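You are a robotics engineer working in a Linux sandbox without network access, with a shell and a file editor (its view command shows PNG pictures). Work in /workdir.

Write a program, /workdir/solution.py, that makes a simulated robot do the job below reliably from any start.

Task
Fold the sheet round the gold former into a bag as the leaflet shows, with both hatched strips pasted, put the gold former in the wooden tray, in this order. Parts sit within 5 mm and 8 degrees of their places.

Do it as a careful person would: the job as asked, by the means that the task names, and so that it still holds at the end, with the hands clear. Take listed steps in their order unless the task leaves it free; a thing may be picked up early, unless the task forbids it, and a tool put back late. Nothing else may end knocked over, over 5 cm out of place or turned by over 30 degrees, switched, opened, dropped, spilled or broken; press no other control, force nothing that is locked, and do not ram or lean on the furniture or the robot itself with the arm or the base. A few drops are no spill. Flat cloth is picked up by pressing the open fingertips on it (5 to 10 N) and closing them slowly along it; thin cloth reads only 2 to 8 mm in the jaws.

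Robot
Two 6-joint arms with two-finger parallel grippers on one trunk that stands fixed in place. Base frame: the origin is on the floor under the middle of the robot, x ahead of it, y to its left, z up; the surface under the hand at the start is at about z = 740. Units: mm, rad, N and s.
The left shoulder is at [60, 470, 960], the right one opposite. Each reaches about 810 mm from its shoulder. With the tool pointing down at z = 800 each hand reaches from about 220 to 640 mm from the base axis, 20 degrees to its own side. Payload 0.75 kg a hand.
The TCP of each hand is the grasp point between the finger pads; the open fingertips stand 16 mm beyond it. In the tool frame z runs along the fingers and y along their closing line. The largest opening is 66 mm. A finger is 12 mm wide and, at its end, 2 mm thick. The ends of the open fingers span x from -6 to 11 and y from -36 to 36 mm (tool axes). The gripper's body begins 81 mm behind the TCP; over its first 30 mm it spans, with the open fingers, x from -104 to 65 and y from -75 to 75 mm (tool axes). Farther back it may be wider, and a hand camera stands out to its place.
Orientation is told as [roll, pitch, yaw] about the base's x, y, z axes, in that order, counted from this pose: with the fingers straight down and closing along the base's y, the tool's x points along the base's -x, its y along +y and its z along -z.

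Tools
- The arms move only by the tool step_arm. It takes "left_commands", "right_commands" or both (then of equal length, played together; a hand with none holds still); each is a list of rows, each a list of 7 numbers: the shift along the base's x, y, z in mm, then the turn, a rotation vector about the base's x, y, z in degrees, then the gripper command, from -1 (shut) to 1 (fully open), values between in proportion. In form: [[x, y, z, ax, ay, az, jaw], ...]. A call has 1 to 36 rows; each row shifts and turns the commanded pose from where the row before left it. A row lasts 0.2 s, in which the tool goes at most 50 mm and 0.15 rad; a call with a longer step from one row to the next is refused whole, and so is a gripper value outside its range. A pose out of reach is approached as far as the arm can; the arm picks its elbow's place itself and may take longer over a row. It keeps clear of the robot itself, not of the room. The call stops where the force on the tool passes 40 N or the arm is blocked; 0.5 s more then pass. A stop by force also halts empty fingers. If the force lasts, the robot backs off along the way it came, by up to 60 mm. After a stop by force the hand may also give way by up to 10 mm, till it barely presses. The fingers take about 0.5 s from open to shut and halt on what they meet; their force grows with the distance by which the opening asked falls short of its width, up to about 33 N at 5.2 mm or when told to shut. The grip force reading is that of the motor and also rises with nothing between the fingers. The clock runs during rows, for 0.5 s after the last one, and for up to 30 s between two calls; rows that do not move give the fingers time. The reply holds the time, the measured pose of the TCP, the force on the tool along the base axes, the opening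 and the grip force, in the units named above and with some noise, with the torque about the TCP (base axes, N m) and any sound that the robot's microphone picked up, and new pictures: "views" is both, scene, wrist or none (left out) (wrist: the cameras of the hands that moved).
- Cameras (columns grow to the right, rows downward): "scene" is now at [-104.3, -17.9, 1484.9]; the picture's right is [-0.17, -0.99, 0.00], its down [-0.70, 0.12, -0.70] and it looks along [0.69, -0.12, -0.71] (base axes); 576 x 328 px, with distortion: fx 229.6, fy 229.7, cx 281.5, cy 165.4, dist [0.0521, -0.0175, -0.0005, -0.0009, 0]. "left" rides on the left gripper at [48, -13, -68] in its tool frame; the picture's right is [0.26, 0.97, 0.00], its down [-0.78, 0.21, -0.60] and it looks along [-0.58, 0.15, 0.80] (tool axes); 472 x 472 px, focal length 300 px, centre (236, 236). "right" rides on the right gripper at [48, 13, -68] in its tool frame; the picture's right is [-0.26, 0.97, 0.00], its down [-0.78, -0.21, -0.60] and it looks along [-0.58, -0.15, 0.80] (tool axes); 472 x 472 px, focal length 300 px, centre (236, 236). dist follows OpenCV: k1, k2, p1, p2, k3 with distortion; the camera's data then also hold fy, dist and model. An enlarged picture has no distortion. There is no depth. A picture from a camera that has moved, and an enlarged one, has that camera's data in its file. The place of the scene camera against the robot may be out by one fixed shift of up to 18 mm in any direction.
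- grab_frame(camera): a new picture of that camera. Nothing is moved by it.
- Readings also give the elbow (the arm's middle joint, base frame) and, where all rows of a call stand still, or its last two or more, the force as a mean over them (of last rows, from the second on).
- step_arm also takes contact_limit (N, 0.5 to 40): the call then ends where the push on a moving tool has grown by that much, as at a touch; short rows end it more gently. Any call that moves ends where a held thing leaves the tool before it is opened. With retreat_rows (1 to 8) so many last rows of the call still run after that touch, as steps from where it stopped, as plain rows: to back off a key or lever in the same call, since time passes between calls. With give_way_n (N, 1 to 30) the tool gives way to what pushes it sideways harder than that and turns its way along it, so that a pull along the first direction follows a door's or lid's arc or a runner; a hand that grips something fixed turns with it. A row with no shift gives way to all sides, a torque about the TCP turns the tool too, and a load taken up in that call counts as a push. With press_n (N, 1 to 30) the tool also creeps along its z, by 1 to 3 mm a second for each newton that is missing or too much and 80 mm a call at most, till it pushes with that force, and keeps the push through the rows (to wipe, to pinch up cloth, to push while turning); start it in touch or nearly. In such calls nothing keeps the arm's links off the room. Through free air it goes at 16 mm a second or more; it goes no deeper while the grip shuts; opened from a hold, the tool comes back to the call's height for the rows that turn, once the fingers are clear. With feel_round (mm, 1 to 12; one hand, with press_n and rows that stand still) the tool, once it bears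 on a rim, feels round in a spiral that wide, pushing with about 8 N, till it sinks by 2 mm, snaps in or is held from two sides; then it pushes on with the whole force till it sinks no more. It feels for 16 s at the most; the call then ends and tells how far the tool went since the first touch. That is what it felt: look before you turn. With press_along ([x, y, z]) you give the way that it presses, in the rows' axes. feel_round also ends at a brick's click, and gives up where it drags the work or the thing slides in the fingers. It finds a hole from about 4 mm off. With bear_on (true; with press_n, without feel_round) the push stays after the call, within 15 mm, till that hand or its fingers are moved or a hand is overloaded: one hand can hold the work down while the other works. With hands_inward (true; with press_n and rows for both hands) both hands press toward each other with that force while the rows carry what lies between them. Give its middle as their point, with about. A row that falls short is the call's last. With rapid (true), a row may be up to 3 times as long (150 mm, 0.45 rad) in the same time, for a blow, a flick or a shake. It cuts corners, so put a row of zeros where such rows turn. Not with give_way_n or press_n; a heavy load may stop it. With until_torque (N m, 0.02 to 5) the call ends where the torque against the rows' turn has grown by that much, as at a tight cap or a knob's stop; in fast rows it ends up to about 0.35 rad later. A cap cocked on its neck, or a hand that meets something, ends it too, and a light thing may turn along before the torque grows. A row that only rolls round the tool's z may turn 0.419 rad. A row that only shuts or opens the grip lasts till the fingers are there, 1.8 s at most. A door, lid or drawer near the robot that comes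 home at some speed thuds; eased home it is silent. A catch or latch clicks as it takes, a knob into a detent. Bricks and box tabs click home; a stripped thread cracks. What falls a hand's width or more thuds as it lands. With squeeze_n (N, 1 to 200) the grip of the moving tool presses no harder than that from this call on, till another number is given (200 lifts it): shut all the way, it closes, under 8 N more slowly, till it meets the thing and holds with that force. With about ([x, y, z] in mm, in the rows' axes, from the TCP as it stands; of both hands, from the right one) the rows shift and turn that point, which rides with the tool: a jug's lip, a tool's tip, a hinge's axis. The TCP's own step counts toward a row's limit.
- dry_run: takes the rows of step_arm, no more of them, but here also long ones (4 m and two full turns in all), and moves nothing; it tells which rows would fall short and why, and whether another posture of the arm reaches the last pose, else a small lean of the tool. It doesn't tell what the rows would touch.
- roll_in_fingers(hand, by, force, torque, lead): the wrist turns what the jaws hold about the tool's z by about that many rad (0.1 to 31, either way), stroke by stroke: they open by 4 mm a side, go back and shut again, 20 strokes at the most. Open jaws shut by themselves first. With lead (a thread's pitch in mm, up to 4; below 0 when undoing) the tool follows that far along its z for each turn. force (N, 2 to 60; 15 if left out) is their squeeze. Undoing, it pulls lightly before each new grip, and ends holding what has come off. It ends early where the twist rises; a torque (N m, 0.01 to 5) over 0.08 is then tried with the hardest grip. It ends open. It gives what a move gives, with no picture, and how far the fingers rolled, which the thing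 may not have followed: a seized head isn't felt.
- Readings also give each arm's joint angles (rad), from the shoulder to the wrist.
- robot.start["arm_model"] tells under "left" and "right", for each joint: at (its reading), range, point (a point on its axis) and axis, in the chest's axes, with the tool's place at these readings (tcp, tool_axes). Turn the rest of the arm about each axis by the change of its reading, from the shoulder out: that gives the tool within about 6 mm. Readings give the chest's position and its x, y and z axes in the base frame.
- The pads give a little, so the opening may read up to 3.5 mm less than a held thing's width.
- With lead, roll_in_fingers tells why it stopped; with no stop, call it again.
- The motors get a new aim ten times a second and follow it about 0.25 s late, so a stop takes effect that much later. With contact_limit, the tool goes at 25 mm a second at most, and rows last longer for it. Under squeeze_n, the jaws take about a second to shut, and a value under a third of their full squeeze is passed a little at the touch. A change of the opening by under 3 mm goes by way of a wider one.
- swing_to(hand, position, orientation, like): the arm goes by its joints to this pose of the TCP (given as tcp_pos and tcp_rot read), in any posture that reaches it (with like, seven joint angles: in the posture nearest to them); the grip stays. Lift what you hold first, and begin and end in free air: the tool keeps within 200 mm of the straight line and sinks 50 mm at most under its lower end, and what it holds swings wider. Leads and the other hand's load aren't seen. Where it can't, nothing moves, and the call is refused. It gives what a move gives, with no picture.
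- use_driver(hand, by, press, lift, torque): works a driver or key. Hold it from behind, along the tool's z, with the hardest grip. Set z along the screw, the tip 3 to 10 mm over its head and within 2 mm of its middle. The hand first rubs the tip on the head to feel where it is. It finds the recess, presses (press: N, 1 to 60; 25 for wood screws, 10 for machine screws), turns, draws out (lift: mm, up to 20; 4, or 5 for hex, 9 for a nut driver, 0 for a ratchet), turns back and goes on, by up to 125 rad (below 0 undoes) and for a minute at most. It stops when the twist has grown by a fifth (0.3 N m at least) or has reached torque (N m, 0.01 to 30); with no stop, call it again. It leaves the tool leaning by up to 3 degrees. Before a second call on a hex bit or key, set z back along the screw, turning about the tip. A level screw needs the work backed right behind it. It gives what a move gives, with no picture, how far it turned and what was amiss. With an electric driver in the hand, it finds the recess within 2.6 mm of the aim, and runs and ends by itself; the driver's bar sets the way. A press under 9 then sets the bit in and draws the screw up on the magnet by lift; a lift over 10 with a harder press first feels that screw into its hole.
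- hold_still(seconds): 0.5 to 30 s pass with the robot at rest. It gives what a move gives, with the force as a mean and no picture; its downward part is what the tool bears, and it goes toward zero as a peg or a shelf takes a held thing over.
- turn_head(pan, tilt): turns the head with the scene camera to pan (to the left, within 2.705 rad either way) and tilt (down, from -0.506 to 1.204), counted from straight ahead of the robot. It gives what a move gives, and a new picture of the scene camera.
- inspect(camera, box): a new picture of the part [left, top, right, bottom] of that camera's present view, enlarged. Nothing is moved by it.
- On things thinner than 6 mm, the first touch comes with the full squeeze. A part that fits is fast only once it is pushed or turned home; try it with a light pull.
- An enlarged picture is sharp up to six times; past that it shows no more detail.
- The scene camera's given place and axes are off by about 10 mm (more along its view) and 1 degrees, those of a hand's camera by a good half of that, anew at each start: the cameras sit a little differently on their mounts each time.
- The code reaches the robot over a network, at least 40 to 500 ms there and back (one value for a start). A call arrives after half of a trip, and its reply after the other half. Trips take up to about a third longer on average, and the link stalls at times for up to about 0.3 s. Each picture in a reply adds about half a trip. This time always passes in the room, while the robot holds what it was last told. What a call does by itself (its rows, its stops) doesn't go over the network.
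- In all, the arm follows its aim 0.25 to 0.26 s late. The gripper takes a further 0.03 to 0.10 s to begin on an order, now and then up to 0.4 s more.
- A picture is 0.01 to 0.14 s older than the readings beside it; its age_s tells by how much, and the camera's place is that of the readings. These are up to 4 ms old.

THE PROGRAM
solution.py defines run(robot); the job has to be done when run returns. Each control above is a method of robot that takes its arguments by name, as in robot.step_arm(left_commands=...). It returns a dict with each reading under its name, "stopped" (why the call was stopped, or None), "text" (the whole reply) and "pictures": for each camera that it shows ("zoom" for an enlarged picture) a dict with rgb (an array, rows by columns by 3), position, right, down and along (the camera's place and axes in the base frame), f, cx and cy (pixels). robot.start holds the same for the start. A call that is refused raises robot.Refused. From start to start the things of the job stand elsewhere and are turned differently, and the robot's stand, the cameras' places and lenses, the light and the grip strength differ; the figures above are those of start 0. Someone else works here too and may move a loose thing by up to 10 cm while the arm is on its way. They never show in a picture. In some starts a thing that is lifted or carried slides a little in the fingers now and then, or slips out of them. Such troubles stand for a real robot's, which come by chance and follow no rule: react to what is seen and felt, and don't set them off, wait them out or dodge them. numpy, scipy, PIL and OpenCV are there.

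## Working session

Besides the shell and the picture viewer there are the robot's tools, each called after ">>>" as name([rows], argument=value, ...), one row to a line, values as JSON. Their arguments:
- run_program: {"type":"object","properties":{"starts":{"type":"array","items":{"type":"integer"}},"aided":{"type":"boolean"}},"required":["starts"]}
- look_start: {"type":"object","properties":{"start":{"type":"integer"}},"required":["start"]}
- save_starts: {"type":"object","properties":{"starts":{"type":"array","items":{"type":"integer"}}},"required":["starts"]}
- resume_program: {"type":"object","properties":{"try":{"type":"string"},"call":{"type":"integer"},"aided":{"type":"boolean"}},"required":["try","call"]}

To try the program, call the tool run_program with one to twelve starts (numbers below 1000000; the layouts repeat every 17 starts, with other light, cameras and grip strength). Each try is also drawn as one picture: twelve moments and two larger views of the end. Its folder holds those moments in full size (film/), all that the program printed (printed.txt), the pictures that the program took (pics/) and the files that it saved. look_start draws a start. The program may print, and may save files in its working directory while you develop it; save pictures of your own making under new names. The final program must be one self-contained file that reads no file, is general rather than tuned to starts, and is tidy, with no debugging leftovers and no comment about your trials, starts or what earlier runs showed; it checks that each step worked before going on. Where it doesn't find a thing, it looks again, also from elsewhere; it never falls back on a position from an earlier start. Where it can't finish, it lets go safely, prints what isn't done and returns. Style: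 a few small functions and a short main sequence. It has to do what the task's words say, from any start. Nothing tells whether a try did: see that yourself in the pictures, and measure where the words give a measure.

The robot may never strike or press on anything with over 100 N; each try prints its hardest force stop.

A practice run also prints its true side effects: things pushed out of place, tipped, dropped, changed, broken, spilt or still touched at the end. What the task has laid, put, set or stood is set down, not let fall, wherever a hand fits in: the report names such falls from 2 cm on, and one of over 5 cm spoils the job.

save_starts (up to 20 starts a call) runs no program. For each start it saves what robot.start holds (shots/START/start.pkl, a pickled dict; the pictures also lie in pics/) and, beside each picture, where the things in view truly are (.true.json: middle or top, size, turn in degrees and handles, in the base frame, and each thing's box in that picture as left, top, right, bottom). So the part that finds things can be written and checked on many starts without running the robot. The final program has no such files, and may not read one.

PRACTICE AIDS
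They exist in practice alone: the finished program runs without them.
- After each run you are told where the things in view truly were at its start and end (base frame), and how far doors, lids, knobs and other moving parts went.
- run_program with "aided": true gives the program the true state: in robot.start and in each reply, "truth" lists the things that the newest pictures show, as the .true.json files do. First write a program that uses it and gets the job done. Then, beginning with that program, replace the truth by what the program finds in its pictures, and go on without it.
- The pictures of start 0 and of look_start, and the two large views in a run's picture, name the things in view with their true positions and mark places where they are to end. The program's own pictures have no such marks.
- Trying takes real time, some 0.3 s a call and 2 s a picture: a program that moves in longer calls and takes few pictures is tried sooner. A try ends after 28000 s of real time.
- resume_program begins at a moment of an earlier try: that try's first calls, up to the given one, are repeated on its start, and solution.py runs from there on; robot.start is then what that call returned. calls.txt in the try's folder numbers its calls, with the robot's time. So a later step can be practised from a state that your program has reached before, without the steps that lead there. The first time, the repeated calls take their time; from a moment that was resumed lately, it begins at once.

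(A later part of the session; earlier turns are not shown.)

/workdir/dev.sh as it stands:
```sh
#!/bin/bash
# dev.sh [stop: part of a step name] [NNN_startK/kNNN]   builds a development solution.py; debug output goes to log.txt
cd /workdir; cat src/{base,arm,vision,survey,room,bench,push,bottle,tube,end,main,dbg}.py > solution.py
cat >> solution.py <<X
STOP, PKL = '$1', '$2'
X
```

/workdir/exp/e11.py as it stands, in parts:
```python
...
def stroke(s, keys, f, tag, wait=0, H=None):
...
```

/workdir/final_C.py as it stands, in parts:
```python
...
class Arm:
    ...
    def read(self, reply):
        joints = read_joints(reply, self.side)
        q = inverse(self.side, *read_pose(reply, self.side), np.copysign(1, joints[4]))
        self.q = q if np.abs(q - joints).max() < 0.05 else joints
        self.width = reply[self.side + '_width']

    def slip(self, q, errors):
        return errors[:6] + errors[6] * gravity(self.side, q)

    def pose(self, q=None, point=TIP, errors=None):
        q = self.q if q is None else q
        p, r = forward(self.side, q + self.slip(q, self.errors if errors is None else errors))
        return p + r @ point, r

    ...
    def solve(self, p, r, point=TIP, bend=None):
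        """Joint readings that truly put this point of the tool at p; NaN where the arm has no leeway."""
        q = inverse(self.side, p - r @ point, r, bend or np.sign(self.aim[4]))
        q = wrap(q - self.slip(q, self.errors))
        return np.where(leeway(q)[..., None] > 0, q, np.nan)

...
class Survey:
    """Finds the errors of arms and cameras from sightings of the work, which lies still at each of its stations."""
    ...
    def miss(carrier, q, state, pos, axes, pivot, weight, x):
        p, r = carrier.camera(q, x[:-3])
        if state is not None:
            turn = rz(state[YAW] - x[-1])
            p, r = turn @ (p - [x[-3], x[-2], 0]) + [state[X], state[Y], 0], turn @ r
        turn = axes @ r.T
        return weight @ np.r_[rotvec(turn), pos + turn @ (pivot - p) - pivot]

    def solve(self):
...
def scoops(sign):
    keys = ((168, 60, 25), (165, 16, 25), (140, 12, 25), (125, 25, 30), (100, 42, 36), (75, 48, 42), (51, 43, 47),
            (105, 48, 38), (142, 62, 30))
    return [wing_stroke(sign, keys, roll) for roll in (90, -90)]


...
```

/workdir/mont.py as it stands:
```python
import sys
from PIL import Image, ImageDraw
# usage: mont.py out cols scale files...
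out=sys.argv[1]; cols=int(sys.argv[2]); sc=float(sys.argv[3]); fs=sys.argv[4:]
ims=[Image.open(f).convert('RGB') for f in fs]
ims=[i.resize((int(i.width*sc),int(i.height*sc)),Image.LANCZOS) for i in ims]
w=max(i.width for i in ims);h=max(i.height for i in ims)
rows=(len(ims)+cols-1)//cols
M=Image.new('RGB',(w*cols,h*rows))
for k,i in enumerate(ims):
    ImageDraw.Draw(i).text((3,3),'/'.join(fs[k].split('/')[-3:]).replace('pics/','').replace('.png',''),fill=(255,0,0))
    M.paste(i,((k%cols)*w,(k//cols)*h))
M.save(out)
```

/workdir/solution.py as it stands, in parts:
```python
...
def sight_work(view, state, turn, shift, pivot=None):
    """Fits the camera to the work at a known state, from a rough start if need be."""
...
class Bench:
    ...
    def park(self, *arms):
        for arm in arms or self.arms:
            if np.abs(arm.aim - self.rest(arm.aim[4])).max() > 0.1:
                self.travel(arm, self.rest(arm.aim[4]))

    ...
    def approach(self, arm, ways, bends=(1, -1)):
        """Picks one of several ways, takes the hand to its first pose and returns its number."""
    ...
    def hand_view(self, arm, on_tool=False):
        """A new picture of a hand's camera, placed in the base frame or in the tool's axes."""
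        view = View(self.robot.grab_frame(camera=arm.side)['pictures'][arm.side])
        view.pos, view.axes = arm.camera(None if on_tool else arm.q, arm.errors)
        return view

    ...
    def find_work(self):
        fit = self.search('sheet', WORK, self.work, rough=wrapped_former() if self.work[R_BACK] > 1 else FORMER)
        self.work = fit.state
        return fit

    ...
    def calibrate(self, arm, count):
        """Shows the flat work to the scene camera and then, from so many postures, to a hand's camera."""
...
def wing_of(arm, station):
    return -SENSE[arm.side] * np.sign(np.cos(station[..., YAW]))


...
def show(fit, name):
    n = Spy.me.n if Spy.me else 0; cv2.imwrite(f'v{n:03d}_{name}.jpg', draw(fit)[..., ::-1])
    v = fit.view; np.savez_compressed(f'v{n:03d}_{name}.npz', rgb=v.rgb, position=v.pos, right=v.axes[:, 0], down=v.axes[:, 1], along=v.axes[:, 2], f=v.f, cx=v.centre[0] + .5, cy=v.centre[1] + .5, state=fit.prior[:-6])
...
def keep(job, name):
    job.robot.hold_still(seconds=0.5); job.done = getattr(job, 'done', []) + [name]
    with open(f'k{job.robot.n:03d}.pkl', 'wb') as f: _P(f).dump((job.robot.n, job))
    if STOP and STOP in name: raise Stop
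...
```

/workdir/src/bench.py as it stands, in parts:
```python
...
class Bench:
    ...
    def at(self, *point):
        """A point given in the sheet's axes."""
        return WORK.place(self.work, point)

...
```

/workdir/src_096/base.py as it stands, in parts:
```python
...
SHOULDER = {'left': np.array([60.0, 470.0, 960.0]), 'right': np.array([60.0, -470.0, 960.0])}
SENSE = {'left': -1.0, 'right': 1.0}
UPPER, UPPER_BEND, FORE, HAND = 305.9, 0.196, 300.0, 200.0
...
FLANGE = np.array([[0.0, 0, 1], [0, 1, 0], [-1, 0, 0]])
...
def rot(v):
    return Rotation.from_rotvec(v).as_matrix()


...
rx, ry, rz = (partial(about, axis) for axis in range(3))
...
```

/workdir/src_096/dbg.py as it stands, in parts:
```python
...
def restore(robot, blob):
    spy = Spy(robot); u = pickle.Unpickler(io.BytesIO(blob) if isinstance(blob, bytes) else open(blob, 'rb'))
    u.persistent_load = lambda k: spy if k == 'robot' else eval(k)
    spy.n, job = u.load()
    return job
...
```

```bash
cd /workdir && cat runs/097_start1043/log.txt | cut -c1-330; ls runs/096_start1043/pics | grep png | tr '\n' ' '
```

```text
   search holder 0.9 [321.9 501.3   0. ] fit 0.61 59 [324.4 504.    0. ]
   search tray 0.96 [ 358.4 -116.6    5. ] fit 0.9 103 [ 358.2 -115.2    5.1]
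== look_round t=5 11 6 11 6 0 0 0 0 20 | sheet [387. 248.   0.] -59 t0 | former [371.3 219.    0. ] -59 t0   (8)
   search sheet 0.9 [382.4 262.7 -60. ] fit 0.83 326 [382.  268.5 -58.8]
0.84 [15.4  7.6  3.2] 0.91 [3.8 1.7 3.2] 0.89 [-5.6  2.3 -2.1] 0.85 [ 3.6 -1.   2. ] 0.82 [-3.1 -1.3  1.2] 0.86 [1.3 0.2 0.5] 0.72 [-0.8 -0.4 -0.5] 0.87 [ 0.7 -0.2 -0.4] 0.78 [-0.6  0.1 -0.2] fingers 0.86
   confirm 0.93 347 [-0.1  0.1  0. ]
   search sheet 0.93 [385.5 251.5 -60. ] fit 0.92 335 [385.5 254.1 -58.6]
0.86 [-10.6  18.3   0.3] 0.82 [ -6.4   5.2 -14.4] 0.87 [0.6 2.9 2.1] 0.79 [ 3.8 -0.4  4.7] 0.79 [0.1 1.9 3.8] 0.83 [0.1 1.7 1. ] 0.91 [0.2 3.2 2. ] fingers 0.84
   confirm 0.92 344 [-0.3  2.7 -0.1]
== gauging arms and cameras t=126 11 6 11 6 0 0 0 0 20 | sheet [-0.8  4.4  0. ] -0 t0 | former [-0.3  4.8  0. ] -0 t0   (35)
   search holder 0.91 [323. 478.   0.] fit 0.64 60 [325.2 480.8   0. ]
   search tray 0.97 [ 362.9 -135.     5. ] fit 0.96 107 [ 363.  -134.     4.7]
   search sheet 0.93 [383.4 245.1 -60. ] fit 0.93 342 [383.5 247.8 -59. ]
   stations 20.0 14 96 [-13.4]
   plan 3 [342.6 147.1  -5. ] [ 4.1 20.   6.   1. ]
   confirm 0.91 341 [-0.1  0.1 -0. ]
   pushed by left to [373.9 241.3 -53. ]
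   tray amiss 0.0
   search sheet 0.92 [375.5 239.1 -55. ] fit 0.91 336 [374.8 241.9 -53.2]
   stations 20.0 13.6 101 [-99.]
   plan 2 [343.1 147.8  -5.2] [2.2 4.  7.  2. ]
   confirm 0.89 265 [ 0.  -0.1 -0. ]
   pushed by left to [386.8 225.9 -53.2]
   tray amiss 0.0
   search sheet 0.92 [388.2 221.7 -50. ] fit 0.9 337 [387.7 225.7 -52.6]
   stations 20.0 13.2 106 [-18.5]
   plan 1 [344.9 147.2  -4.6] [0. 0. 6. 8.]
   confirm 0.9 329 [-0.  0. -0.]
   pushed by left to [344.9 147.2  -4.6]
   tray amiss 0.0
   search sheet 0.9 [349.  148.7   0. ] fit 0.95 407 [347.6 147.8  -1.3]
   stations 20.0 12.799999999999999 114 [20.]
== lay_out_sheet t=201 12 6 12 6 0 0 0 0 20 | sheet [3.4 0.3 0. ] 0 t0 | former [ 2.7 -0.   0. ] 0 t0   (72)
   search holder 0.9 [323.7 478.5   0. ] fit 0.63 59 [325.2 480.7   0. ]
   band [332.3 478.9 854. ]
   nozzle [52.8  0.3 67. ] [30.1 -0.3 48.4] [325.8 485.8 759.3] [331.0, 482.0, 821.0]
   nozzle [52.4  0.8 66.9] [29.6  0.  48.7] [324.  486.9 833.7] [328.0, 483.0, 895.0]
   nozzle [51.7 -0.9 66.8] [29.  -0.6 49.1] [412.7  -2.6 838.3] [416.0, -6.0, 898.0]
   confirm 0.96 412 [0.1 0.1 0. ]
   nozzle [51.5 -0.7 66.6] [28.8 -0.5 49.2] [415.6  -2.6 779.1] [418.0, -6.0, 839.0]
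   nozzle [51.8 -1.4 66.9] [29.1 -0.8 49. ] [274.9  -0.  834.3] [278.0, -3.0, 894.0]
   nozzle [52.2  0.2 66.9] [29.4 -0.2 48.8] [328.2 488.1 835.2] [333.0, 485.0, 897.0]
   blue [-8. -8. -8. -7. -7. -8. -8. -8. -7. -7. -7. -6. -7. -6. -8. -7.] [10. 11. 11. 11. 12. 11. 12. 12. 12. 12. 12. 12. 12. 12. 11. 11.] [1 1 1 1 1 1 1 1 1 1 1 1 1 1 1 1]
   nozzle [52.1  0.  66.9] [29.3 -0.3 48.9] [328.2 487.9 835.3] [333.0, 485.0, 897.0]
   nozzle [52.9  0.9 67. ] [29.9 -0.  48.5] [326.4 486.4 822.1] [331.0, 482.0, 884.0]
   nozzle [52.7  0.5 66.9] [29.7 -0.1 48.6] [324.8 485.5 792.9] [329.0, 482.0, 855.0]
    stage 34 [-1.  -0.3 -0.3] [0. 0. 0.] [0. 0. 0.]
   nozzle [52.7  0.5 66.9] [29.8 -0.1 48.6] [324.5 485.7 782.8] [329.0, 482.0, 845.0]
    stage 24 [-1.4 -0.1 -0.5] [0.7 0.2 0.2] [0. 0. 0.]
   nozzle [53.   0.6 66.9] [29.9 -0.1 48.5] [326.2 486.  773.5] [331.0, 482.0, 835.0]
    stage 13.5 [0.3 0.2 0.7] [1.7 0.3 0.6] [0. 0. 0.]
   nozzle [54.9  0.3 65.1] [31.8 -0.3 47.3] [327.2 485.3 771.5] [332.0, 481.0, 833.0]
    stage 6.5 [ 1.4 -0.6  5.7] [1.7 0.3 0.6] [0. 0. 0.]
   nozzle [53.9  0.6 66.2] [30.8 -0.2 47.9] [322.3 486.4 791. ] [326.0, 484.0, 853.0]
    stage 34 [-2.1  0.1 -2.2] [0. 0. 0.] [-1.5  0.5  0. ]
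   nozzle [53.8  0.7 66.1] [30.7 -0.1 48. ] [323.7 486.6 785.8] [328.0, 483.0, 848.0]
    stage 24 [-0.7  0.2  2.5] [ 1.5 -0.1  1.6] [-1.5  0.5  0. ]
   nozzle [57.7 -0.1 62.1] [34.2 -0.4 45.6] [325.5 486.5 777.4] [331.0, 482.0, 839.0]
    stage 13.5 [1.2 0.2 4.6] [ 1.9 -0.2 -0.2] [-1.5  0.5  0. ]
   nozzle [57.7  0.1 62.2] [34.3 -0.3 45.5] [323.4 484.9 792.3] [328.0, 482.0, 854.0]
    stage 34 [-0.4  0.5 -1. ] [0. 0. 0.] [-2.  -1.5  0. ]
   nozzle [57.6  0.4 62.4] [34.5 -0.3 45.4] [323.9 483.6 782.8] [327.0, 481.0, 844.0]
    stage 24 [ 0.  -0.7 -0.5] [ 0.3 -0.4  0.7] [-2.  -1.5  0. ]
   nozzle [60.3 -0.5 59.1] [36.6 -0.5 43.7] [322.7 483.6 777.4] [328.0, 480.0, 838.0]
    stage 13.5 [-1.2 -0.8  4.6] [0.3 0.1 1. ] [-2.  -1.5  0. ]
   nozzle [58.9 -0.1 60.9] [35.7 -0.5 44.5] [323.6 487.9 792.2] [327.0, 486.0, 853.0]
    stage 34 [-1.2 -0.5 -1.1] [0. 0. 0.] [-1.   2.5  0. ]
   nozzle [59.  -0.4 60.7] [35.6 -0.6 44.5] [321.  489.5 782.6] [325.0, 487.0, 844.0]
    stage 24 [-3.8  1.1 -0.6] [0.8 0.3 0.8] [-1.   2.5  0. ]
   nozzle [60.6 -0.3 58.7] [36.9 -0.4 43.5] [327.1 489.  777.9] [331.0, 486.0, 839.0]
    stage 13.5 [2.3 0.7 5.2] [ 3.5 -0.5  1.2] [-1.   2.5  0. ]
   nozzle [60.6 -0.2 58.7] [36.9 -0.4 43.5] [325.6 483.7 793.3] [330.0, 481.0, 854.0]
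    stage 34 [-1.2  0.9  0. ] [0. 0. 0.] [ 1. -3.  0.]
   nozzle [60.6 -0.3 58.7] [36.9 -0.4 43.5] [324.8 481.2 782.2] [329.0, 479.0, 843.0]
    stage 24 [-2.1 -1.6 -1. ] [ 0.9 -0.6 -0. ] [ 1. -3.  0.]
   nozzle [60.6 -0.5 58.7] [36.9 -0.5 43.4] [324.4 484.  772.2] [329.0, 482.0, 833.0]
    stage 13.5 [-2.4  1.2 -0.6] [2.3 0.5 0.7] [ 1. -3.  0.]
   nozzle [60.6 -0.4 58.8] [36.9 -0.5 43.4] [327.  484.2 765.8] [331.0, 482.0, 827.0]
    stage 6.5 [0.2 1.3 0.1] [2.3 0.5 0.7] [ 1. -3.  0.]
   nozzle [60.9 -0.6 58.6] [37.1 -0.5 43.3] [327.4 483.8 761.5] [332.0, 481.0, 822.0]
    stage 1 [0.5 0.9 1.2] [2.3 0.5 0.7] [ 1. -3.  0.]
   back {'name': 'paste bottle', 'centre': [331.0, 481.0, 821.0], 'size': [38.0, 38.0, 126.0], 'yaw': -88.0, 'tilt': 0, 'foot_top_z': [758.0, 884.0]}
== pasting the side strip t=316 12 6 11 5 0 0 0 0 20 | sheet [3.4 0.3 0. ] 0 t0 | former [ 2.7 -0.   0. ] 0 t0   (144)
   confirm 0.93 373 [-0.2 -0.3 -0.1]
released t=352 48 7 49 7 0 0 0 0 20 | sheet [7.4 2.4 0. ] 0 t0 | former [6.6 4.1 0. ] 0 t0   (153)
== raising the sides t=352 48 7 49 7 0 0 0 0 20 | sheet [7.4 2.4 0. ] 0 t0 | former [6.6 4.1 0. ] 0 t0   (154)
000_left.png 000_right.png 000_scene.png 003_scene.png 004_zoom.png 005_zoom.png 006_zoom.png 007_zoom.png 008_zoom.png 009_zoom.png 010_left.png 012_left.png 013_left.png 015_left.png 017_left.png 019_left.png 021_left.png 023_left.png 025_left.png 026_left.png 030_zoom.png 031_zoom.png 032_zoom.png 033_right.png 035_right.png 036_right.png 038_right.png 039_right.png 041_right.png 043_right.png 046_zoom.png 049_zoom.png 050_zoom.png 051_zoom.png 052_zoom.png 053_zoom.png 054_zoom.png 057_zoom.png 063_zoom.png 064_zoom.png 065_zoom.png 067_zoom.png 074_zoom.png 075_zoom.png 076_zoom.png 078_zoom.png 085_zoom.png 086_zoom.png 087_zoom.png 088_zoom.png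 089_zoom.png 091_left.png 096_left.png 098_left.png 101_left.png 102_zoom.png 106_left.png 111_left.png 114_left.png 115_zoom.png 116_left.png 118_left.png 121_left.png 123_left.png 125_left.png 128_left.png 130_left.png 136_zoom.png 144_zoom.png 158_zoom.png 161_zoom.png 162_zoom.png 163_zoom.png 164_zoom.png 165_zoom.png 166_zoom.png 170_zoom.png 183_zoom.png 186_zoom.png 187_zoom.png 188_zoom.png 189_zoom.png 190_zoom.png 191_zoom.png 192_zoom.png 193_zoom.png 194_zoom.png 195_zoom.png 197_left.png 200_left.png 203_zoom.png 206_zoom.png 219_zoom.png 222_zoom.png 223_zoom.png 224_zoom.png 225_zoom.png 226_zoom.png 227_zoom.png 228_zoom.png 229_zoom.png 230_zoom.png 231_zoom.png 233_left.png 236_left.png 239_zoom.png 241_right.png 244_right.png 246_zoom.png 
```

```bash
cd /workdir && cat lib.py; for f in runs/095*/log.txt runs/084*/log.txt; do grep -A1 'fingers 0' $f | tail -2 | cut -c1-250; done
```

```text
import time,sys,json,glob
for f in 'base arm vision survey room bench push bottle tube end main dbg'.split(): exec(open(f'/workdir/src/{f}.py').read())
class Fk: start={}; Refused=0
def pic(p):
    p=p.replace('.png',''); d=json.load(open(p+'.json')); d['rgb']=cv2.imread(p+'.png')[...,::-1].copy(); return d
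def load(p,b=None,bend=1):
    if p.endswith('npz'):
        d=dict(np.load(p)); v=View(d); v.state=d['state']; return v
    v=View(pic(p))
    if b is None: return v
    if 'zoom' in p: v.pos,v.axes=b.eye.camera(None,b.eye.errors); return v
    A=b.left if 'left' in p else b.right; r=v.axes@A.mount[1].T; q=inverse(A.side,v.pos-r@A.mount[0],r,bend); v.pos,v.axes=A.camera(q,A.errors); return v
def masks(v):
    o=v.rgb.copy(); o[v.gold]=255,255,0; o[v.wood]=255,0,0; o[v.dark]=0,0,120; return o
0.96 [-16.3   1.5   7.4] 0.85 [-4.1 -3.  -1.5] 0.76 [ 2.2 -1.5  1.2] 0.85 [ 0.4 -1.7  1. ] 0.69 [ 0.2  0.1 -0.2] 0.79 [ 0.3 -0.9  0.6] 0.86 [1.4 0.3 1.3] fingers 0.78
   confirm 0.97 363 [-0.2  0.2 -0. ]
0.72 [ 5.4 -8.1  4.5] 0.74 [-6.9  2.2  0.1] 0.69 [  6.5 -13.6  -3.8] 0.64 [ 3.2 -1.9  2.4] 0.69 [ 1.9 -0.3 -1.3] 0.65 [ 1.3 -0.3 -0.5] 0.83 [ 1.8  0.7 -0.4] fingers 0.79
   confirm 0.96 361 [ 0.3 -1.   0.1]
0.67 [-6.  16.  -0.9] 0.77 [ -6.6   7.  -12.4] 0.75 [-1.5  4.4  1.3] 0.69 [0.9 2.9 5. ] 0.67 [0.3 5.1 4.9] 0.81 [-0.2  2.7 -0.5] 0.71 [0.6 0.7 2.1] fingers 0.86
   confirm 0.67 249 [-0.   2.2 -0.1]
0.91 [-2.1  2.5  4.7] 0.8 [-3.2 -6.5  0.1] 0.74 [-4.4 -6.7 -6.4] 0.8 [ 5.1  1.6 -2.1] 0.79 [-1.1  0.4  1.7] 0.65 [-0.4  1.2 -1.4] 0.8 [-1.4  0.5 -2.1] fingers 0.83
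   confirm 0.86 268 [-0.1 -0.3 -0. ]
0.96 [-18.5  10.8   8.6] 0.9 [ 0.4 -2.7 -3.4] 0.94 [ 4.8 -0.  -1. ] 0.96 [ 1.7 -1.6 -0.2] 0.89 [-2.9  0.4 -2.3] 0.92 [-0.8  1.7  0.3] 0.79 [ 1.8 -0.7  0.2] fingers 0.79
   confirm 0.95 348 [-0.2  0.2 -0. ]
0.83 [-7.8 20.2 10.1] 0.91 [ 3.7 -2.1  0.6] 0.86 [ 0.7 -2.2  1.6] 0.9 [-0.6  0.2  0.8] 0.95 [-0.4 -2.9 -2.3] 0.92 [-0.9 -0.6  0.7] 0.91 [-0.8 -0.1  0.4] fingers 0.83
   confirm 0.91 372 [ 0.1 -0.2  0. ]
0.93 [16.4 -2.8  5.6] 0.81 [-1.8  1.4 -3.1] 0.93 [2.9 5.4 4.4] 0.91 [-0.4  0.4  0.9] 0.98 [ 0.5  1.5 -0.3] 0.69 [-1.1  1.3  2.3] 0.88 [0.4 0.9 0.2] fingers 0.84
   confirm 0.92 372 [ 0.2  0.5 -0. ]
0.92 [ 7.7 -3.5  0.7] 0.91 [-0.4  0.6  0.7] 0.93 [ 0.  -1.4 -1.3] 0.75 [ 1.9 -0.3  0.9] 0.85 [ 2.3  0.1 -1. ] 0.79 [ 0.4 -2.1 -0.4] 0.79 [0.9 0.2 2.6] fingers 0.8
   confirm 0.97 368 [-0.2  0.4 -0. ]
0.84 [-1.7 -7.6  1.3] 0.87 [-1.7  0.   1.5] 0.84 [  3.9 -12.8  -2.5] 0.78 [ 1.4 -0.3  2.5] 0.5 [ 8.  -3.7  3.6] 0.82 [ 2.1 -1.  -3. ] 0.85 [ 0.8  0.4 -0.5] fingers 0.8
   confirm 0.93 360 [ 0.  -0.9  0. ]
0.83 [ 6.   5.9 -1.9] 0.78 [-5.7 -2.9 -2.4] 0.9 [-6.3  4.7 -1.8] 0.84 [-3.   1.7  0.6] 0.9 [0.1 1.4 1.6] 0.98 [0.8 0.5 1.2] 0.85 [0.4 0.7 1.9] fingers 0.85
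   confirm 0.94 380 [ 0.2  1.2 -0. ]
0.86 [ 3.5 -2.1  4. ] 0.8 [ 1.4  0.7 -0. ] 0.81 [ 3.7 -0.5  3.4] 0.86 [ 1.5 -1.4  1.9] 0.87 [ 1.1 -1.  -0.4] 0.72 [ 1.  -0.7  0.2] 0.85 [-0.4 -0.4  0.7] fingers 0.8
   confirm 0.91 370 [ 0.2  0.7 -0. ]
```

```bash
cd /workdir && python mont.py m.png 4 0.7 runs/096_start1043/pics/0{33,35,36,38,39,41,43}_right.png runs/096_start1043/pics/136_zoom.png
```

```text
(no output)
```

View /workdir/m.png

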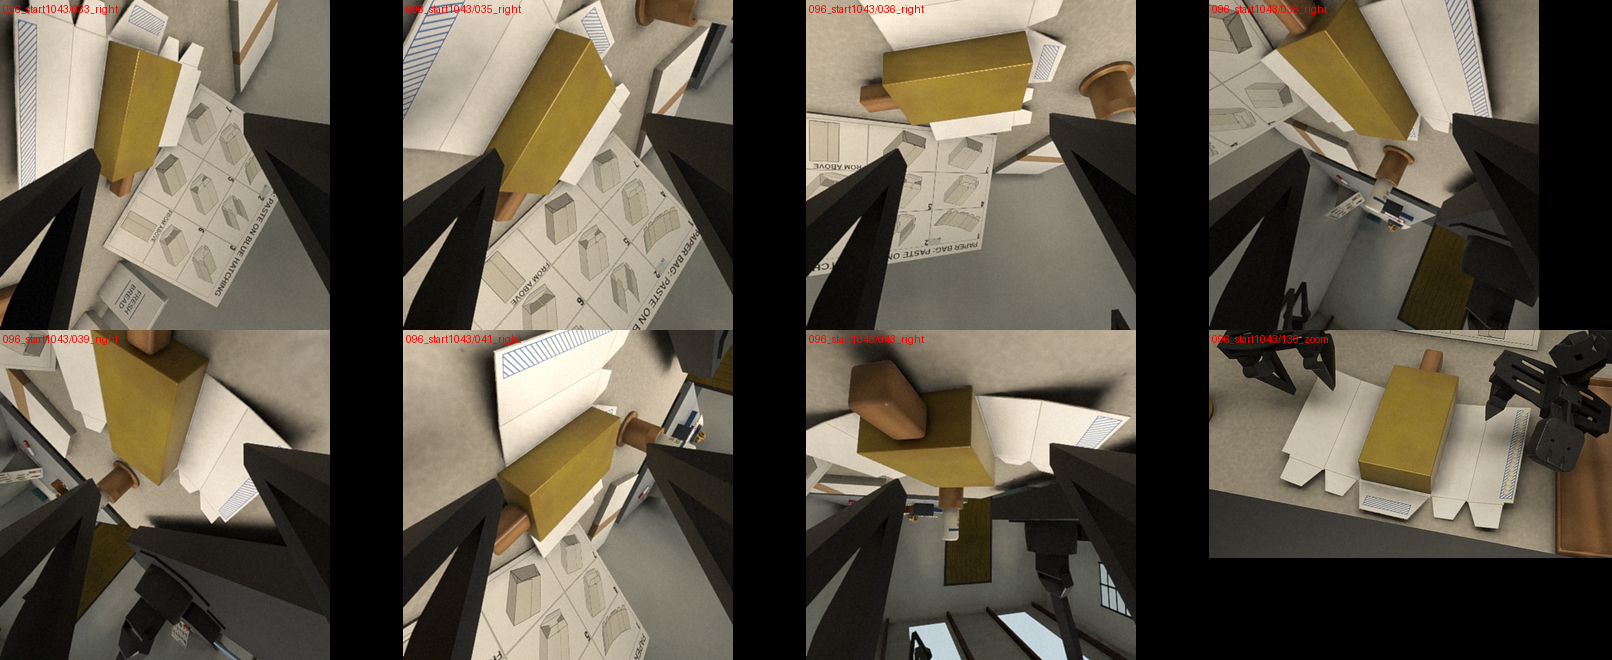

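```bash
cd /workdir && ls runs/097_start1043/*.pkl runs/097_start1043/v*.jpg | tr '\n' ' '; cat > t.py <<'E'
exec(open('lib.py').read())
import builtins; P=builtins.print
for f in sorted(glob.glob('runs/097_start1043/k03*.pkl')+glob.glob('runs/095_*/k03*.pkl')+glob.glob('runs/08[34]_*/k03*.pkl')):
    b=restore(Fk,f); s=b.survey
    P(f, 'L',(b.left.errors[:7]*57.3).round(1),b.left.errors[10:].round(1),'R',(b.right.errors[:7]*57.3).round(1),b.right.errors[10:].round(1),(b.right.errors[7:10]*57.3).round(1))
    P('    ',[int((lambda m:m@m)(miss(s.x[u]))) for u,miss in s.sightings], 'stations',(s.x[32:35]-s.x[35:38]).round(1))
E
python t.py
```

```text
runs/097_start1043/k009.pkl runs/097_start1043/k036.pkl runs/097_start1043/k073.pkl runs/097_start1043/k145.pkl runs/097_start1043/k155.pkl runs/097_start1043/v005_holder.jpg runs/097_start1043/v007_tray.jpg runs/097_start1043/v008_Tlook_round.jpg runs/097_start1043/v011_sheet.jpg runs/097_start1043/v025_sheet.jpg runs/097_start1043/v035_Tgauging.jpg runs/097_start1043/v040_holder.jpg runs/097_start1043/v042_tray.jpg runs/097_start1043/v044_sheet.jpg runs/097_start1043/v053_sheet.jpg runs/097_start1043/v062_sheet.jpg runs/097_start1043/v071_sheet.jpg runs/097_start1043/v072_Tlay_out_sheet.jpg runs/097_start1043/v075_holder.jpg runs/097_start1043/v096_paste.jpg runs/097_start1043/v144_Tpasting.jpg runs/097_start1043/v153_Treleased.jpg runs/097_start1043/v154_Traising.jpg runs/083_start210/k035.pkl L [ 0.6  0.3 -0.4 -3.   1.7 -1.6  0. ] [ 3.8 -3.6  2.2] R [ 2.3  0.7 -0.4 -7.3  0.4 -3.1  0. ] [ 5.1 -0.7 -3. ] [-0.1 -0.1 -0.1]
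     [5, 3, 8, 13, 0, 1, 0, 2, 2, 1, 1, 7, 3, 7, 5, 4, 16, 12, 4, 0] stations [-0.1  5.5 -0. ]
runs/083_start212/k038.pkl L [-0.3 -0.1  0.  -0.3  0.8  3.1  0. ] [ 6.4  2.1 -2.8] R [ 0.2 -0.1 -0.1  0.9 -0.7 -4.   0. ] [ 8.1  0.7 -5.6] [ 0.3 -0.2  0.2]
     [0, 3, 4, 3, 7, 7, 7, 4, 5, 0, 0, 5, 11, 0, 4, 1, 2, 1] stations [-0.4  0.   0. ]
runs/083_start213/k037.pkl L [-0.8 -0.2  0.3  1.3  1.3 -1.8 -0. ] [-4.  -0.  -4.7] R [ 2.2  0.4 -0.3 -4.9 -0.8  2.4 -0. ] [-6.4 -6.   6.6] [-0.5 -0.3  0.3]
     [0, 3, 3, 4, 3, 1, 0, 1, 1, 1, 0, 0, 5, 13, 2, 1, 5, 2, 0] stations [-0.5  0.7 -0. ]
runs/083_start215/k038.pkl L [ 0.7  0.  -0.3 -3.5 -0.3 -0.5  0. ] [-8.4  0.   1.2] R [-0.3 -0.4  0.1  3.2 -3.2 -1.  -0. ] [  6.1   2.3 -12. ] [-0.6 -0.7 -0.1]
     [0, 5, 10, 9, 8, 16, 3, 16, 14, 19, 5, 0, 0, 5, 3, 2, 8, 8, 4, 0] stations [ 0.  -0.3 -0. ]
runs/084_start209/k039.pkl L [ 0.  -0.2 -0.  -0.1 -2.5 -0.1  0. ] [-3.6  0.3  7.4] R [ 1.3  0.2 -0.3 -2.6 -3.1  6.4  0. ] [-1.1  4.4 -1.3] [ 0.1  0.6 -0.2]
     [0, 0, 1, 0, 0, 0, 3, 0, 0, 0, 3, 5, 13, 0, 12, 3, 2, 0] stations [ 0.1 -0.4  0. ]
runs/084_start216/k039.pkl L [ 0.8  0.6 -0.7  0.3 -1.2  2.1 -0. ] [ 4.1 -0.2 -2.1] R [-0.1  0.1 -0.4 -2.   1.8  3.2  0. ] [-6.5  0.2 -0.2] [-0.4  0.3  0.3]
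     [0, 26, 5, 3, 5, 6, 3, 1, 10, 3, 1, 0, 3, 13, 2, 3, 2, 2, 0, 0] stations [ 0.4  1.1 -0. ]
runs/084_start217/k038.pkl L [ 0.8  0.2 -0.6 -0.  -0.9  0.2  0. ] [0.5 2.3 2.6] R [-0.5  0.1  0.  -0.7  1.8 -2.8  0. ] [ 4.5 -1.1 -3.8] [-0.5  0.2  0.1]
     [0, 9, 2, 2, 2, 5, 1, 3, 1, 1, 0, 0, 3, 3, 6, 1, 2, 2, 1, 2] stations [-0.3  0.8 -0. ]
runs/084_start218/k037.pkl L [-1.  -0.7  0.6  1.8 -1.4  2.8  0. ] [-7.2 -0.6 10.7] R [-1.4 -0.7  0.5  4.9 -1.3 -2.8  0. ] [ 5.6  3.4 -4.9] [-0.1  0.1  0.2]
     [0, 0, 3, 0, 7, 2, 1, 3, 2, 1, 0, 1, 0, 2, 2, 0, 1, 0] stations [ 0.  -1.8  0. ]
runs/084_start219/k039.pkl L [ 0.4  0.4 -0.1 -1.   2.1 -0.9 -0. ] [-11.1   0.7  14.6] R [ 1.4  0.8 -0.3 -4.4  1.8 -2.6 -0. ] [-2.4 -1.9  6.3] [0.5 0.1 0. ]
     [1, 3, 3, 1, 3, 1, 6, 2, 8, 4, 0, 1, 2, 7, 5, 6, 1, 3, 2, 0] stations [ 0.2  2.3 -0. ]
runs/084_start220/k039.pkl L [ 0.9 -0.2  0.2 -1.4 -0.9  4.7  0. ] [ 2.2 -0.5 -0.6] R [ 0.3 -0.2  0.3 -1.6  0.5 -0.4  0. ] [-2.4 -0.5 -3.4] [ 0.5 -0.3  0. ]
     [0, 2, 2, 5, 2, 3, 3, 15, 0, 0, 0, 1, 2, 1, 4, 0, 2, 2, 0] stations [ 0.2  1.4 -0. ]
runs/095_start1045/k039.pkl L [-0.4  0.  -0.1 -0.3  0.9  3.5  0. ] [2.  0.6 8. ] R [ 0.2  0.  -0.2  0.8 -0.7 -4.1  0. ] [ 2.1  0.4 -9.3] [-0.1  0.6  0.2]
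     [0, 1, 3, 5, 4, 6, 4, 3, 3, 0, 0, 3, 2, 2, 0, 1, 1, 5, 1] stations [-0.2  0.3 -0. ]
runs/095_start1068/k037.pkl L [-1.1 -0.5  0.7  1.8 -1.3  2.8  0. ] [ 8.3  4.  -4.7] R [-1.4 -0.6  0.2  4.9 -1.2 -3.1  0. ] [ 3.7  3.4 -7.1] [-0.1 -0.1  0. ]
     [0, 3, 5, 1, 2, 3, 1, 2, 4, 3, 2, 1, 2, 1, 4, 2, 1, 0, 1, 0] stations [ 0.7 -2.   0. ]
runs/095_start227/k036.pkl L [ 0.7  0.1 -0.2 -2.9  1.6 -1.7  0. ] [ 0.7 -0.7 -5.7] R [ 2.4  1.1 -0.4 -7.2  0.4 -3.1 -0. ] [-4.7 -1.9  4. ] [-0.3  0.6  0.2]
     [3, 7, 8, 1, 1, 6, 1, 4, 31, 1, 0, 3, 3, 7, 10, 5, 13, 11, 7, 0] stations [ 0.2  4.3 -0. ]
runs/095_start230/k035.pkl L [-0.8 -0.4  0.4  1.3  1.2 -1.8  0. ] [-4.6 -3.3 -1.1] R [ 2.3  0.5 -0.3 -4.9 -0.8  2.4 -0. ] [ 2.3 -3.1 -4.1] [-0.2 -0.1  0. ]
     [0, 21, 6, 1, 12, 0, 5, 1, 1, 0, 0, 0, 2, 4, 9, 0, 1, 2, 1, 0] stations [-0.3  0.5 -0. ]
runs/097_start1043/k036.pkl L [ 0.7  0.1 -0.3 -2.9  1.6 -1.8  0. ] [-4.8 -0.2  5.6] R [ 2.4  0.8 -0.3 -7.3  0.5 -3.5  0. ] [ 1.1 -0.5  3.7] [-0.   0.  -0.3]
     [4, 8, 9, 1, 1, 7, 0, 2, 2, 1, 1, 5, 3, 6, 6, 5, 7, 3, 17, 0] stations [-0.2  5.3 -0. ]
```

```bash
cd /workdir && cat > t.py <<'E'
exec(open('lib.py').read())
import builtins; P=builtins.print
for f in sorted(glob.glob('runs/097_start1043/k03*.pkl')+glob.glob('runs/095_*/k03*.pkl')+glob.glob('runs/08[34]_*/k03*.pkl')):
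    b=restore(Fk,f); s=b.survey
    st=np.array([350,140,0.])
    w=scoops(-1)[0].at(st); 
    qs=[(sc.point,b.right.solve(sc.at(st).places[1],sc.at(st).turns[1],sc.point,1)) for sc in scoops(-1)]
    p0=[b.right.pose(q,pt)[0] for pt,q in qs]
    P(f)
    for k in (1,2,5):
        s.spread[:6]=s.spread[13:19]=Survey.ARM[:6]*k
        for _ in range(3): s.solve()
        P('   ',k,'R',(b.right.errors[:6]*57.3).round(1),round(b.right.errors[6]*1e3,1),b.right.errors[10:].round(1), int(sum((lambda m:m@m)(miss(s.x[u])) for u,miss in s.sightings)), 'st',(s.x[32:35]-s.x[35:38]).round(1)[:2], [b.right.pose(q,pt)[0]-p for (pt,q),p in zip(qs,p0)])
E
python t.py
```

```text
runs/083_start210/k035.pkl
    1 R [ 2.3  0.7 -0.4 -7.3  0.4 -3.1] 0.5 [ 5.1 -0.7 -3. ] 101 st [-0.1  5.5] [array([-0.,  0., -0.]), array([-0.,  0., -0.])]
    2 R [ 2.3  0.7 -0.4 -7.3  0.4 -3.1] 0.4 [ 5.1 -0.6 -3. ] 101 st [0.1 5.3] [array([-0.1,  0.2, -0.1]), array([-0.1,  0.2, -0.1])]
    5 R [ 2.3  0.7 -0.4 -7.3  0.4 -3.1] 0.4 [ 5.1 -0.6 -3. ] 101 st [0.1 5.3] [array([-0.1,  0.2, -0.1]), array([-0.1,  0.2, -0.1])]
runs/083_start212/k038.pkl
    1 R [ 0.2 -0.1 -0.1  0.9 -0.7 -4. ] 0.0 [ 8.1  0.6 -5.6] 71 st [-0.4  0. ] [array([ 0.,  0., -0.]), array([ 0.,  0., -0.])]
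    2 R [ 0.2 -0.1 -0.1  0.9 -0.7 -4. ] 0.0 [ 8.1  0.7 -5.6] 71 st [-0.3  0. ] [array([0., 0., 0.]), array([0., 0., 0.])]
    5 R [ 0.2 -0.1 -0.1  0.9 -0.7 -4. ] 0.0 [ 8.1  0.7 -5.6] 71 st [-0.3  0. ] [array([0., 0., 0.]), array([0., 0., 0.])]
runs/083_start213/k037.pkl
    1 R [ 2.2  0.4 -0.3 -4.9 -0.8  2.4] -0.0 [-6.4 -6.1  6.6] 52 st [-0.5  0.7] [array([ 0., -0.,  0.]), array([ 0., -0.,  0.])]
    2 R [ 2.2  0.4 -0.3 -4.9 -0.8  2.4] -0.0 [-6.4 -6.   6.6] 52 st [-0.4  0.6] [array([-0.1,  0.1, -0. ]), array([-0.1,  0.1, -0. ])]
    5 R [ 2.2  0.4 -0.3 -4.9 -0.8  2.4] -0.0 [-6.4 -6.   6.6] 52 st [-0.3  0.6] [array([-0.2,  0.2, -0. ]), array([-0.2,  0.2, -0. ])]
runs/083_start215/k038.pkl
    1 R [-0.3 -0.4  0.1  3.2 -3.2 -1. ] -0.1 [  6.1   2.3 -12. ] 142 st [ 0.  -0.3] [array([-0., -0., -0.]), array([-0., -0., -0.])]
    2 R [-0.3 -0.4  0.2  3.2 -3.2 -1. ] -0.0 [  6.1   2.3 -12. ] 142 st [-0.  -0.3] [array([-0., -0.,  0.]), array([-0., -0.,  0.])]
    5 R [-0.3 -0.4  0.2  3.2 -3.2 -1. ] -0.0 [  6.1   2.3 -12. ] 142 st [-0.  -0.3] [array([-0. , -0.1,  0. ]), array([-0. , -0.1,  0. ])]
runs/084_start209/k039.pkl
    1 R [ 1.3  0.1 -0.3 -2.6 -3.1  6.4] 0.1 [-1.1  4.4 -1.3] 50 st [ 0.1 -0.4] [array([-0., -0.,  0.]), array([-0., -0.,  0.])]
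    2 R [ 1.3  0.1 -0.3 -2.6 -3.1  6.4] 0.1 [-1.1  4.4 -1.3] 50 st [ 0.2 -0.5] [array([-0.1,  0.1, -0. ]), array([-0.1,  0.1, -0. ])]
    5 R [ 1.3  0.1 -0.3 -2.6 -3.1  6.4] 0.1 [-1.1  4.4 -1.3] 50 st [ 0.2 -0.5] [array([-0.1,  0.1, -0. ]), array([-0.1,  0.1, -0. ])]
runs/084_start216/k039.pkl
    1 R [-0.1  0.1 -0.4 -2.   1.8  3.2] 0.2 [-6.4  0.2 -0.2] 97 st [0.4 1.1] [array([0., 0., 0.]), array([0., 0., 0.])]
    2 R [-0.1  0.2 -0.4 -2.   1.8  3.2] 0.2 [-6.4  0.2 -0.3] 97 st [0.3 1. ] [array([ 0.,  0., -0.]), array([ 0.,  0., -0.])]
    5 R [-0.1  0.2 -0.4 -2.   1.8  3.2] 0.2 [-6.4  0.2 -0.3] 97 st [0.3 1. ] [array([ 0.,  0., -0.]), array([ 0.,  0., -0.])]
runs/084_start217/k038.pkl
    1 R [-0.5  0.   0.  -0.7  1.8 -2.8] 0.1 [ 4.6 -1.2 -3.8] 56 st [-0.3  0.8] [array([-0. , -0.1,  0.1]), array([-0. , -0.1,  0. ])]
    2 R [-0.5  0.   0.  -0.7  1.8 -2.8] 0.1 [ 4.6 -1.2 -3.8] 56 st [-0.4  0.8] [array([ 0. , -0.1,  0. ]), array([ 0. , -0.1,  0. ])]
    5 R [-0.5  0.   0.  -0.7  1.8 -2.8] 0.1 [ 4.6 -1.2 -3.8] 56 st [-0.4  0.8] [array([ 0. , -0.1,  0. ]), array([ 0. , -0.1,  0. ])]
runs/084_start218/k037.pkl
    1 R [-1.4 -0.7  0.5  4.9 -1.3 -2.8] 0.2 [ 5.6  3.4 -4.9] 35 st [ 0.  -1.8] [array([ 0., -0., -0.]), array([ 0., -0., -0.])]
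    2 R [-1.4 -0.7  0.5  4.9 -1.3 -2.8] 0.3 [ 5.6  3.4 -4.9] 35 st [-0.  -1.6] [array([ 0. , -0.1,  0.1]), array([ 0. , -0.1,  0.1])]
    5 R [-1.4 -0.7  0.5  4.9 -1.3 -2.8] 0.3 [ 5.6  3.4 -4.9] 35 st [-0.  -1.6] [array([ 0. , -0.1,  0.1]), array([ 0. , -0.1,  0.1])]
runs/084_start219/k039.pkl
    1 R [ 1.4  0.8 -0.3 -4.4  1.8 -2.6] -0.1 [-2.4 -1.9  6.3] 65 st [0.2 2.3] [array([-0., -0.,  0.]), array([-0., -0.,  0.])]
    2 R [ 1.4  0.8 -0.3 -4.4  1.8 -2.6] -0.1 [-2.4 -1.8  6.3] 65 st [0.2 2.3] [array([-0. ,  0.1, -0. ]), array([-0. ,  0.1, -0. ])]
    5 R [ 1.4  0.8 -0.3 -4.4  1.8 -2.6] -0.1 [-2.4 -1.8  6.3] 65 st [0.2 2.2] [array([-0. ,  0.1, -0. ]), array([-0. ,  0.1, -0. ])]
runs/084_start220/k039.pkl
    1 R [ 0.3 -0.2  0.3 -1.6  0.5 -0.4] 0.0 [-2.4 -0.5 -3.4] 53 st [0.2 1.4] [array([-0., -0.,  0.]), array([-0., -0.,  0.])]
    2 R [ 0.3 -0.2  0.3 -1.6  0.5 -0.4] 0.0 [-2.4 -0.5 -3.4] 53 st [0.2 1.3] [array([-0., -0.,  0.]), array([-0., -0.,  0.])]
    5 R [ 0.3 -0.2  0.3 -1.6  0.5 -0.4] 0.0 [-2.4 -0.5 -3.4] 53 st [0.2 1.3] [array([-0., -0.,  0.]), array([-0., -0.,  0.])]
runs/095_start1045/k039.pkl
    1 R [ 0.2  0.  -0.2  0.8 -0.7 -4.1] 0.1 [ 2.1  0.4 -9.3] 51 st [-0.2  0.4] [array([ 0.,  0., -0.]), array([ 0.,  0., -0.])]
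    2 R [ 0.2  0.  -0.2  0.8 -0.7 -4.1] 0.1 [ 2.1  0.4 -9.3] 51 st [-0.2  0.4] [array([ 0.,  0., -0.]), array([ 0.,  0., -0.])]
    5 R [ 0.2  0.  -0.2  0.8 -0.7 -4.1] 0.1 [ 2.1  0.4 -9.3] 51 st [-0.1  0.4] [array([ 0.,  0., -0.]), array([ 0.,  0., -0.])]
runs/095_start1068/k037.pkl
    1 R [-1.4 -0.6  0.2  4.9 -1.2 -3.1] 0.3 [ 3.7  3.4 -7.1] 48 st [ 0.7 -2. ] [array([-0., -0.,  0.]), array([-0., -0.,  0.])]
    2 R [-1.4 -0.6  0.2  4.9 -1.2 -3.1] 0.3 [ 3.7  3.4 -7.1] 48 st [ 0.6 -1.9] [array([ 0. , -0.1,  0. ]), array([ 0. , -0.1,  0. ])]
    5 R [-1.4 -0.6  0.2  4.9 -1.2 -3.1] 0.4 [ 3.7  3.4 -7.1] 48 st [ 0.6 -1.9] [array([ 0. , -0.1,  0. ]), array([ 0. , -0.1,  0. ])]
runs/095_start227/k036.pkl
    1 R [ 2.4  1.1 -0.4 -7.2  0.4 -3.1] -0.2 [-4.7 -1.9  4. ] 131 st [0.2 4.3] [array([ 0.,  0., -0.]), array([ 0.,  0., -0.])]
    2 R [ 2.4  1.2 -0.4 -7.2  0.4 -3.1] -0.3 [-4.7 -1.8  4. ] 131 st [0.3 4.1] [array([-0. ,  0.2, -0.1]), array([-0. ,  0.2, -0.1])]
    5 R [ 2.4  1.2 -0.4 -7.2  0.4 -3.1] -0.3 [-4.7 -1.8  4. ] 131 st [0.3 4. ] [array([-0. ,  0.3, -0.1]), array([-0. ,  0.3, -0.1])]
runs/095_start230/k035.pkl
    1 R [ 2.3  0.5 -0.3 -4.9 -0.8  2.4] -0.1 [ 2.3 -3.1 -4.1] 77 st [-0.3  0.5] [array([0., 0., 0.]), array([0., 0., 0.])]
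    2 R [ 2.3  0.5 -0.3 -4.9 -0.8  2.4] -0.1 [ 2.3 -3.1 -4.1] 77 st [-0.1  0.4] [array([-0.1,  0.1, -0. ]), array([-0.1,  0.1, -0. ])]
    5 R [ 2.3  0.5 -0.3 -4.9 -0.8  2.4] -0.1 [ 2.3 -3.1 -4.1] 77 st [-0.1  0.4] [array([-0.2,  0.2, -0. ]), array([-0.2,  0.2, -0. ])]
runs/097_start1043/k036.pkl
    1 R [ 2.4  0.8 -0.3 -7.3  0.5 -3.5] 0.1 [ 1.1 -0.5  3.7] 98 st [-0.2  5.3] [array([-0., -0.,  0.]), array([-0., -0.,  0.])]
    2 R [ 2.4  0.8 -0.3 -7.3  0.5 -3.5] 0.1 [ 1.1 -0.4  3.7] 98 st [-0.1  5.1] [array([-0.1,  0.1, -0.1]), array([-0.1,  0.1, -0.1])]
    5 R [ 2.4  0.8 -0.3 -7.3  0.5 -3.5] 0.1 [ 1.1 -0.4  3.7] 98 st [-0.1  5. ] [array([-0.1,  0.2, -0.1]), array([-0.1,  0.2, -0.1])]
```

```bash
cd /workdir && cat > t.py <<'E'
exec(open('lib.py').read())
import builtins; P=builtins.print
from scipy.optimize import least_squares
names=['sx','sy','sz','rx','ry','roll_up','upper','fore','hand','side_el','side_wr','off_wr','g0','g1','g2','g3','g4','g5','tilt_el']
def cam(arm,q,e,x):
    if q is None: return arm.camera(None,e)
    s=SENSE[arm.side]; q=q+arm.slip(q,e)+x[12:18]*0.003*(q-np.array([0.8,0.5,1.2,0,1,0]))
    B=rot([x[3]*0.002,x[4]*0.002,0]); plane=B@rz(s*q[0]); up=plane@ry(q[1])@rz(x[5]*0.004)@ry(UPPER_BEND)
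    elbow=SHOULDER[arm.side]+x[:3]+(UPPER+x[6])*up[:,2]+x[9]*up[:,1]
    fore=up@ry(q[2]-np.pi/2-UPPER_BEND)@rz(x[18]*0.004)@rx(s*q[3]); wrist=elbow+(FORE+x[7])*fore[:,0]+x[10]*fore[:,1]+x[11]*fore[:,2]
    r=fore@ry(q[4])@rx(s*q[5])@FLANGE; p=wrist+(HAND+x[8])*r[:,2]
    return p+r@(arm.mount[0]+e[10:]), r@rot(e[7:10])@arm.mount[1]
class C:
    def __init__(s,a): s.a=a; s.x=np.zeros(len(names))
    def camera(s,q,e): return cam(s.a,q,e,s.x)
def test(f):
    b=restore(Fk,f); s=b.survey; c=C(b.right)
    S=[(u,partial(Survey.miss,c,*m.args[1:]) if m.args[0] is b.right else m) for u,m in s.sightings]
    n=len(s.x)
    def res(y):
        c.x=y[n:]
        return np.concatenate([m(y[u]) for u,m in S]+[(y[:n]-s.prior)/s.spread])
    y=np.r_[s.x,np.zeros(len(names))]; sp=np.r_[s.spread,np.ones(len(names))]; r0=res(y)
    J=np.array([(res(y+d)-r0)*1e3 for d in np.diag(sp*1e-3)]).T
    out=[]
    for k in [None]+list(range(len(names))):
        cols=list(range(n))+([] if k is None else [n+k]); A=np.vstack([J[:,cols],np.eye(len(cols))[-1:]*(0 if k is None else 1/15)]); rr=np.r_[r0,0]
        d=np.linalg.lstsq(A,-rr,rcond=None)[0]; chi=((A@d+rr)**2).sum()
        if k is None: base=chi
        else: out.append((base-chi,names[k],d[-1]))
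    P(f,int(base),' '.join(f'{nm}:{g:.0f}({v:.1f})' for g,nm,v in sorted(out)[::-1][:6]))
for f in sorted(glob.glob('runs/097_start1043/k03*.pkl')+glob.glob('runs/095_*/k03*.pkl')+glob.glob('runs/08[34]_*/k03*.pkl')): test(f)
E
python t.py
```

```text
runs/083_start210/k035.pkl 120 ry:38(-11.0) side_el:23(5.1) side_wr:22(2.2) sy:20(10.3) upper:16(5.2) rx:13(-9.2)
runs/083_start212/k038.pkl 84 g3:5(-1.3) hand:3(-1.9) roll_up:3(-0.8) rx:2(-4.2) sz:2(2.7) off_wr:1(0.9)
runs/083_start213/k037.pkl 69 ry:2(2.3) g5:1(0.3) g0:1(-0.9) off_wr:1(0.5) g3:1(-0.4) sz:1(1.1)
runs/083_start215/k038.pkl 161 g2:10(-2.9) g4:10(2.6) off_wr:6(1.4) sz:4(3.2) g1:3(2.1) side_el:2(-1.4)
runs/084_start209/k039.pkl 60 tilt_el:10(0.9) ry:7(3.8) g5:6(0.5) side_el:5(-2.1) side_wr:3(-0.7) g0:3(-1.1)
runs/084_start216/k039.pkl 106 roll_up:3(0.6) ry:2(2.4) sz:2(2.1) off_wr:1(0.6) fore:1(1.5) g0:1(0.8)
runs/084_start217/k038.pkl 63 off_wr:4(1.3) ry:4(4.7) sz:4(4.2) upper:3(2.8) hand:3(-2.2) g3:3(-0.9)
runs/084_start218/k037.pkl 51 fore:3(-2.9) g4:2(1.2) upper:2(-2.3) sy:2(-3.6) g0:1(-0.9) g2:1(-1.0)
runs/084_start219/k039.pkl 82 rx:8(-5.3) sy:3(4.4) ry:3(-2.3) g3:2(-0.4) side_wr:2(0.6) side_el:2(1.0)
runs/084_start220/k039.pkl 59 roll_up:2(0.7) ry:2(2.2) sz:1(2.0) sy:1(2.6) off_wr:1(0.5) upper:1(1.3)
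runs/095_start1045/k039.pkl 61 roll_up:2(-0.6) sz:1(1.7) sx:1(-8.8) side_el:1(-0.8) tilt_el:1(-0.2) side_wr:1(0.3)
runs/095_start1068/k037.pkl 60 sy:3(-4.8) side_el:2(1.7) fore:2(-2.3) side_wr:2(0.7) roll_up:1(0.5) upper:1(-1.5)
runs/095_start227/k036.pkl 148 ry:25(-9.8) side_el:19(4.6) rx:14(-10.6) tilt_el:12(-1.9) sy:12(8.8) side_wr:8(1.4)
runs/095_start230/k035.pkl 87 ry:3(2.6) g3:2(-0.6) g5:2(0.3) roll_up:1(0.7) fore:1(1.2) sx:1(-7.8)
runs/097_start1043/k036.pkl 115 ry:30(-8.5) side_el:21(4.3) sy:17(9.6) rx:17(-9.4) side_wr:16(1.6) upper:11(4.3)
```

```bash
cd /workdir && ./dev.sh && cat >> solution.py <<'E'
def run(robot):
    b = restore(robot, '/workdir/runs/097_start1043/k073.pkl'); P = builtins.print
    def probe(tag):
        for arm in b.arms:
            options = [stroke.at(b.work) for stroke in scoops(wing_of(arm, b.work))]
            way = options[b.approach(arm, options)]
            view = b.hand_view(arm); tip = arm.pose(point=way.point)[0]
            fit = sight_work(view, b.work, 0.03, 6, tip); show(fit, 'probe')
            P(tag, arm.side, way.point, 'read miss', tip - way.places[0], 'seen', round(fit.share, 2), fit.count, fit.x[-3:], fit.x[-6:-3] * 57.3)
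            b.park(arm)
    probe('before')
    b.calibrate(b.right, 5); b.find_work()
    s = b.survey
    P([int((lambda m:m@m)(miss(s.x[u]))) for u,miss in s.sightings], s.x[32:], b.work[:3], b.right.errors[:6]*57.3)
    keep(b, 'x')
    probe('after')
E
```

```text
(no output)
```

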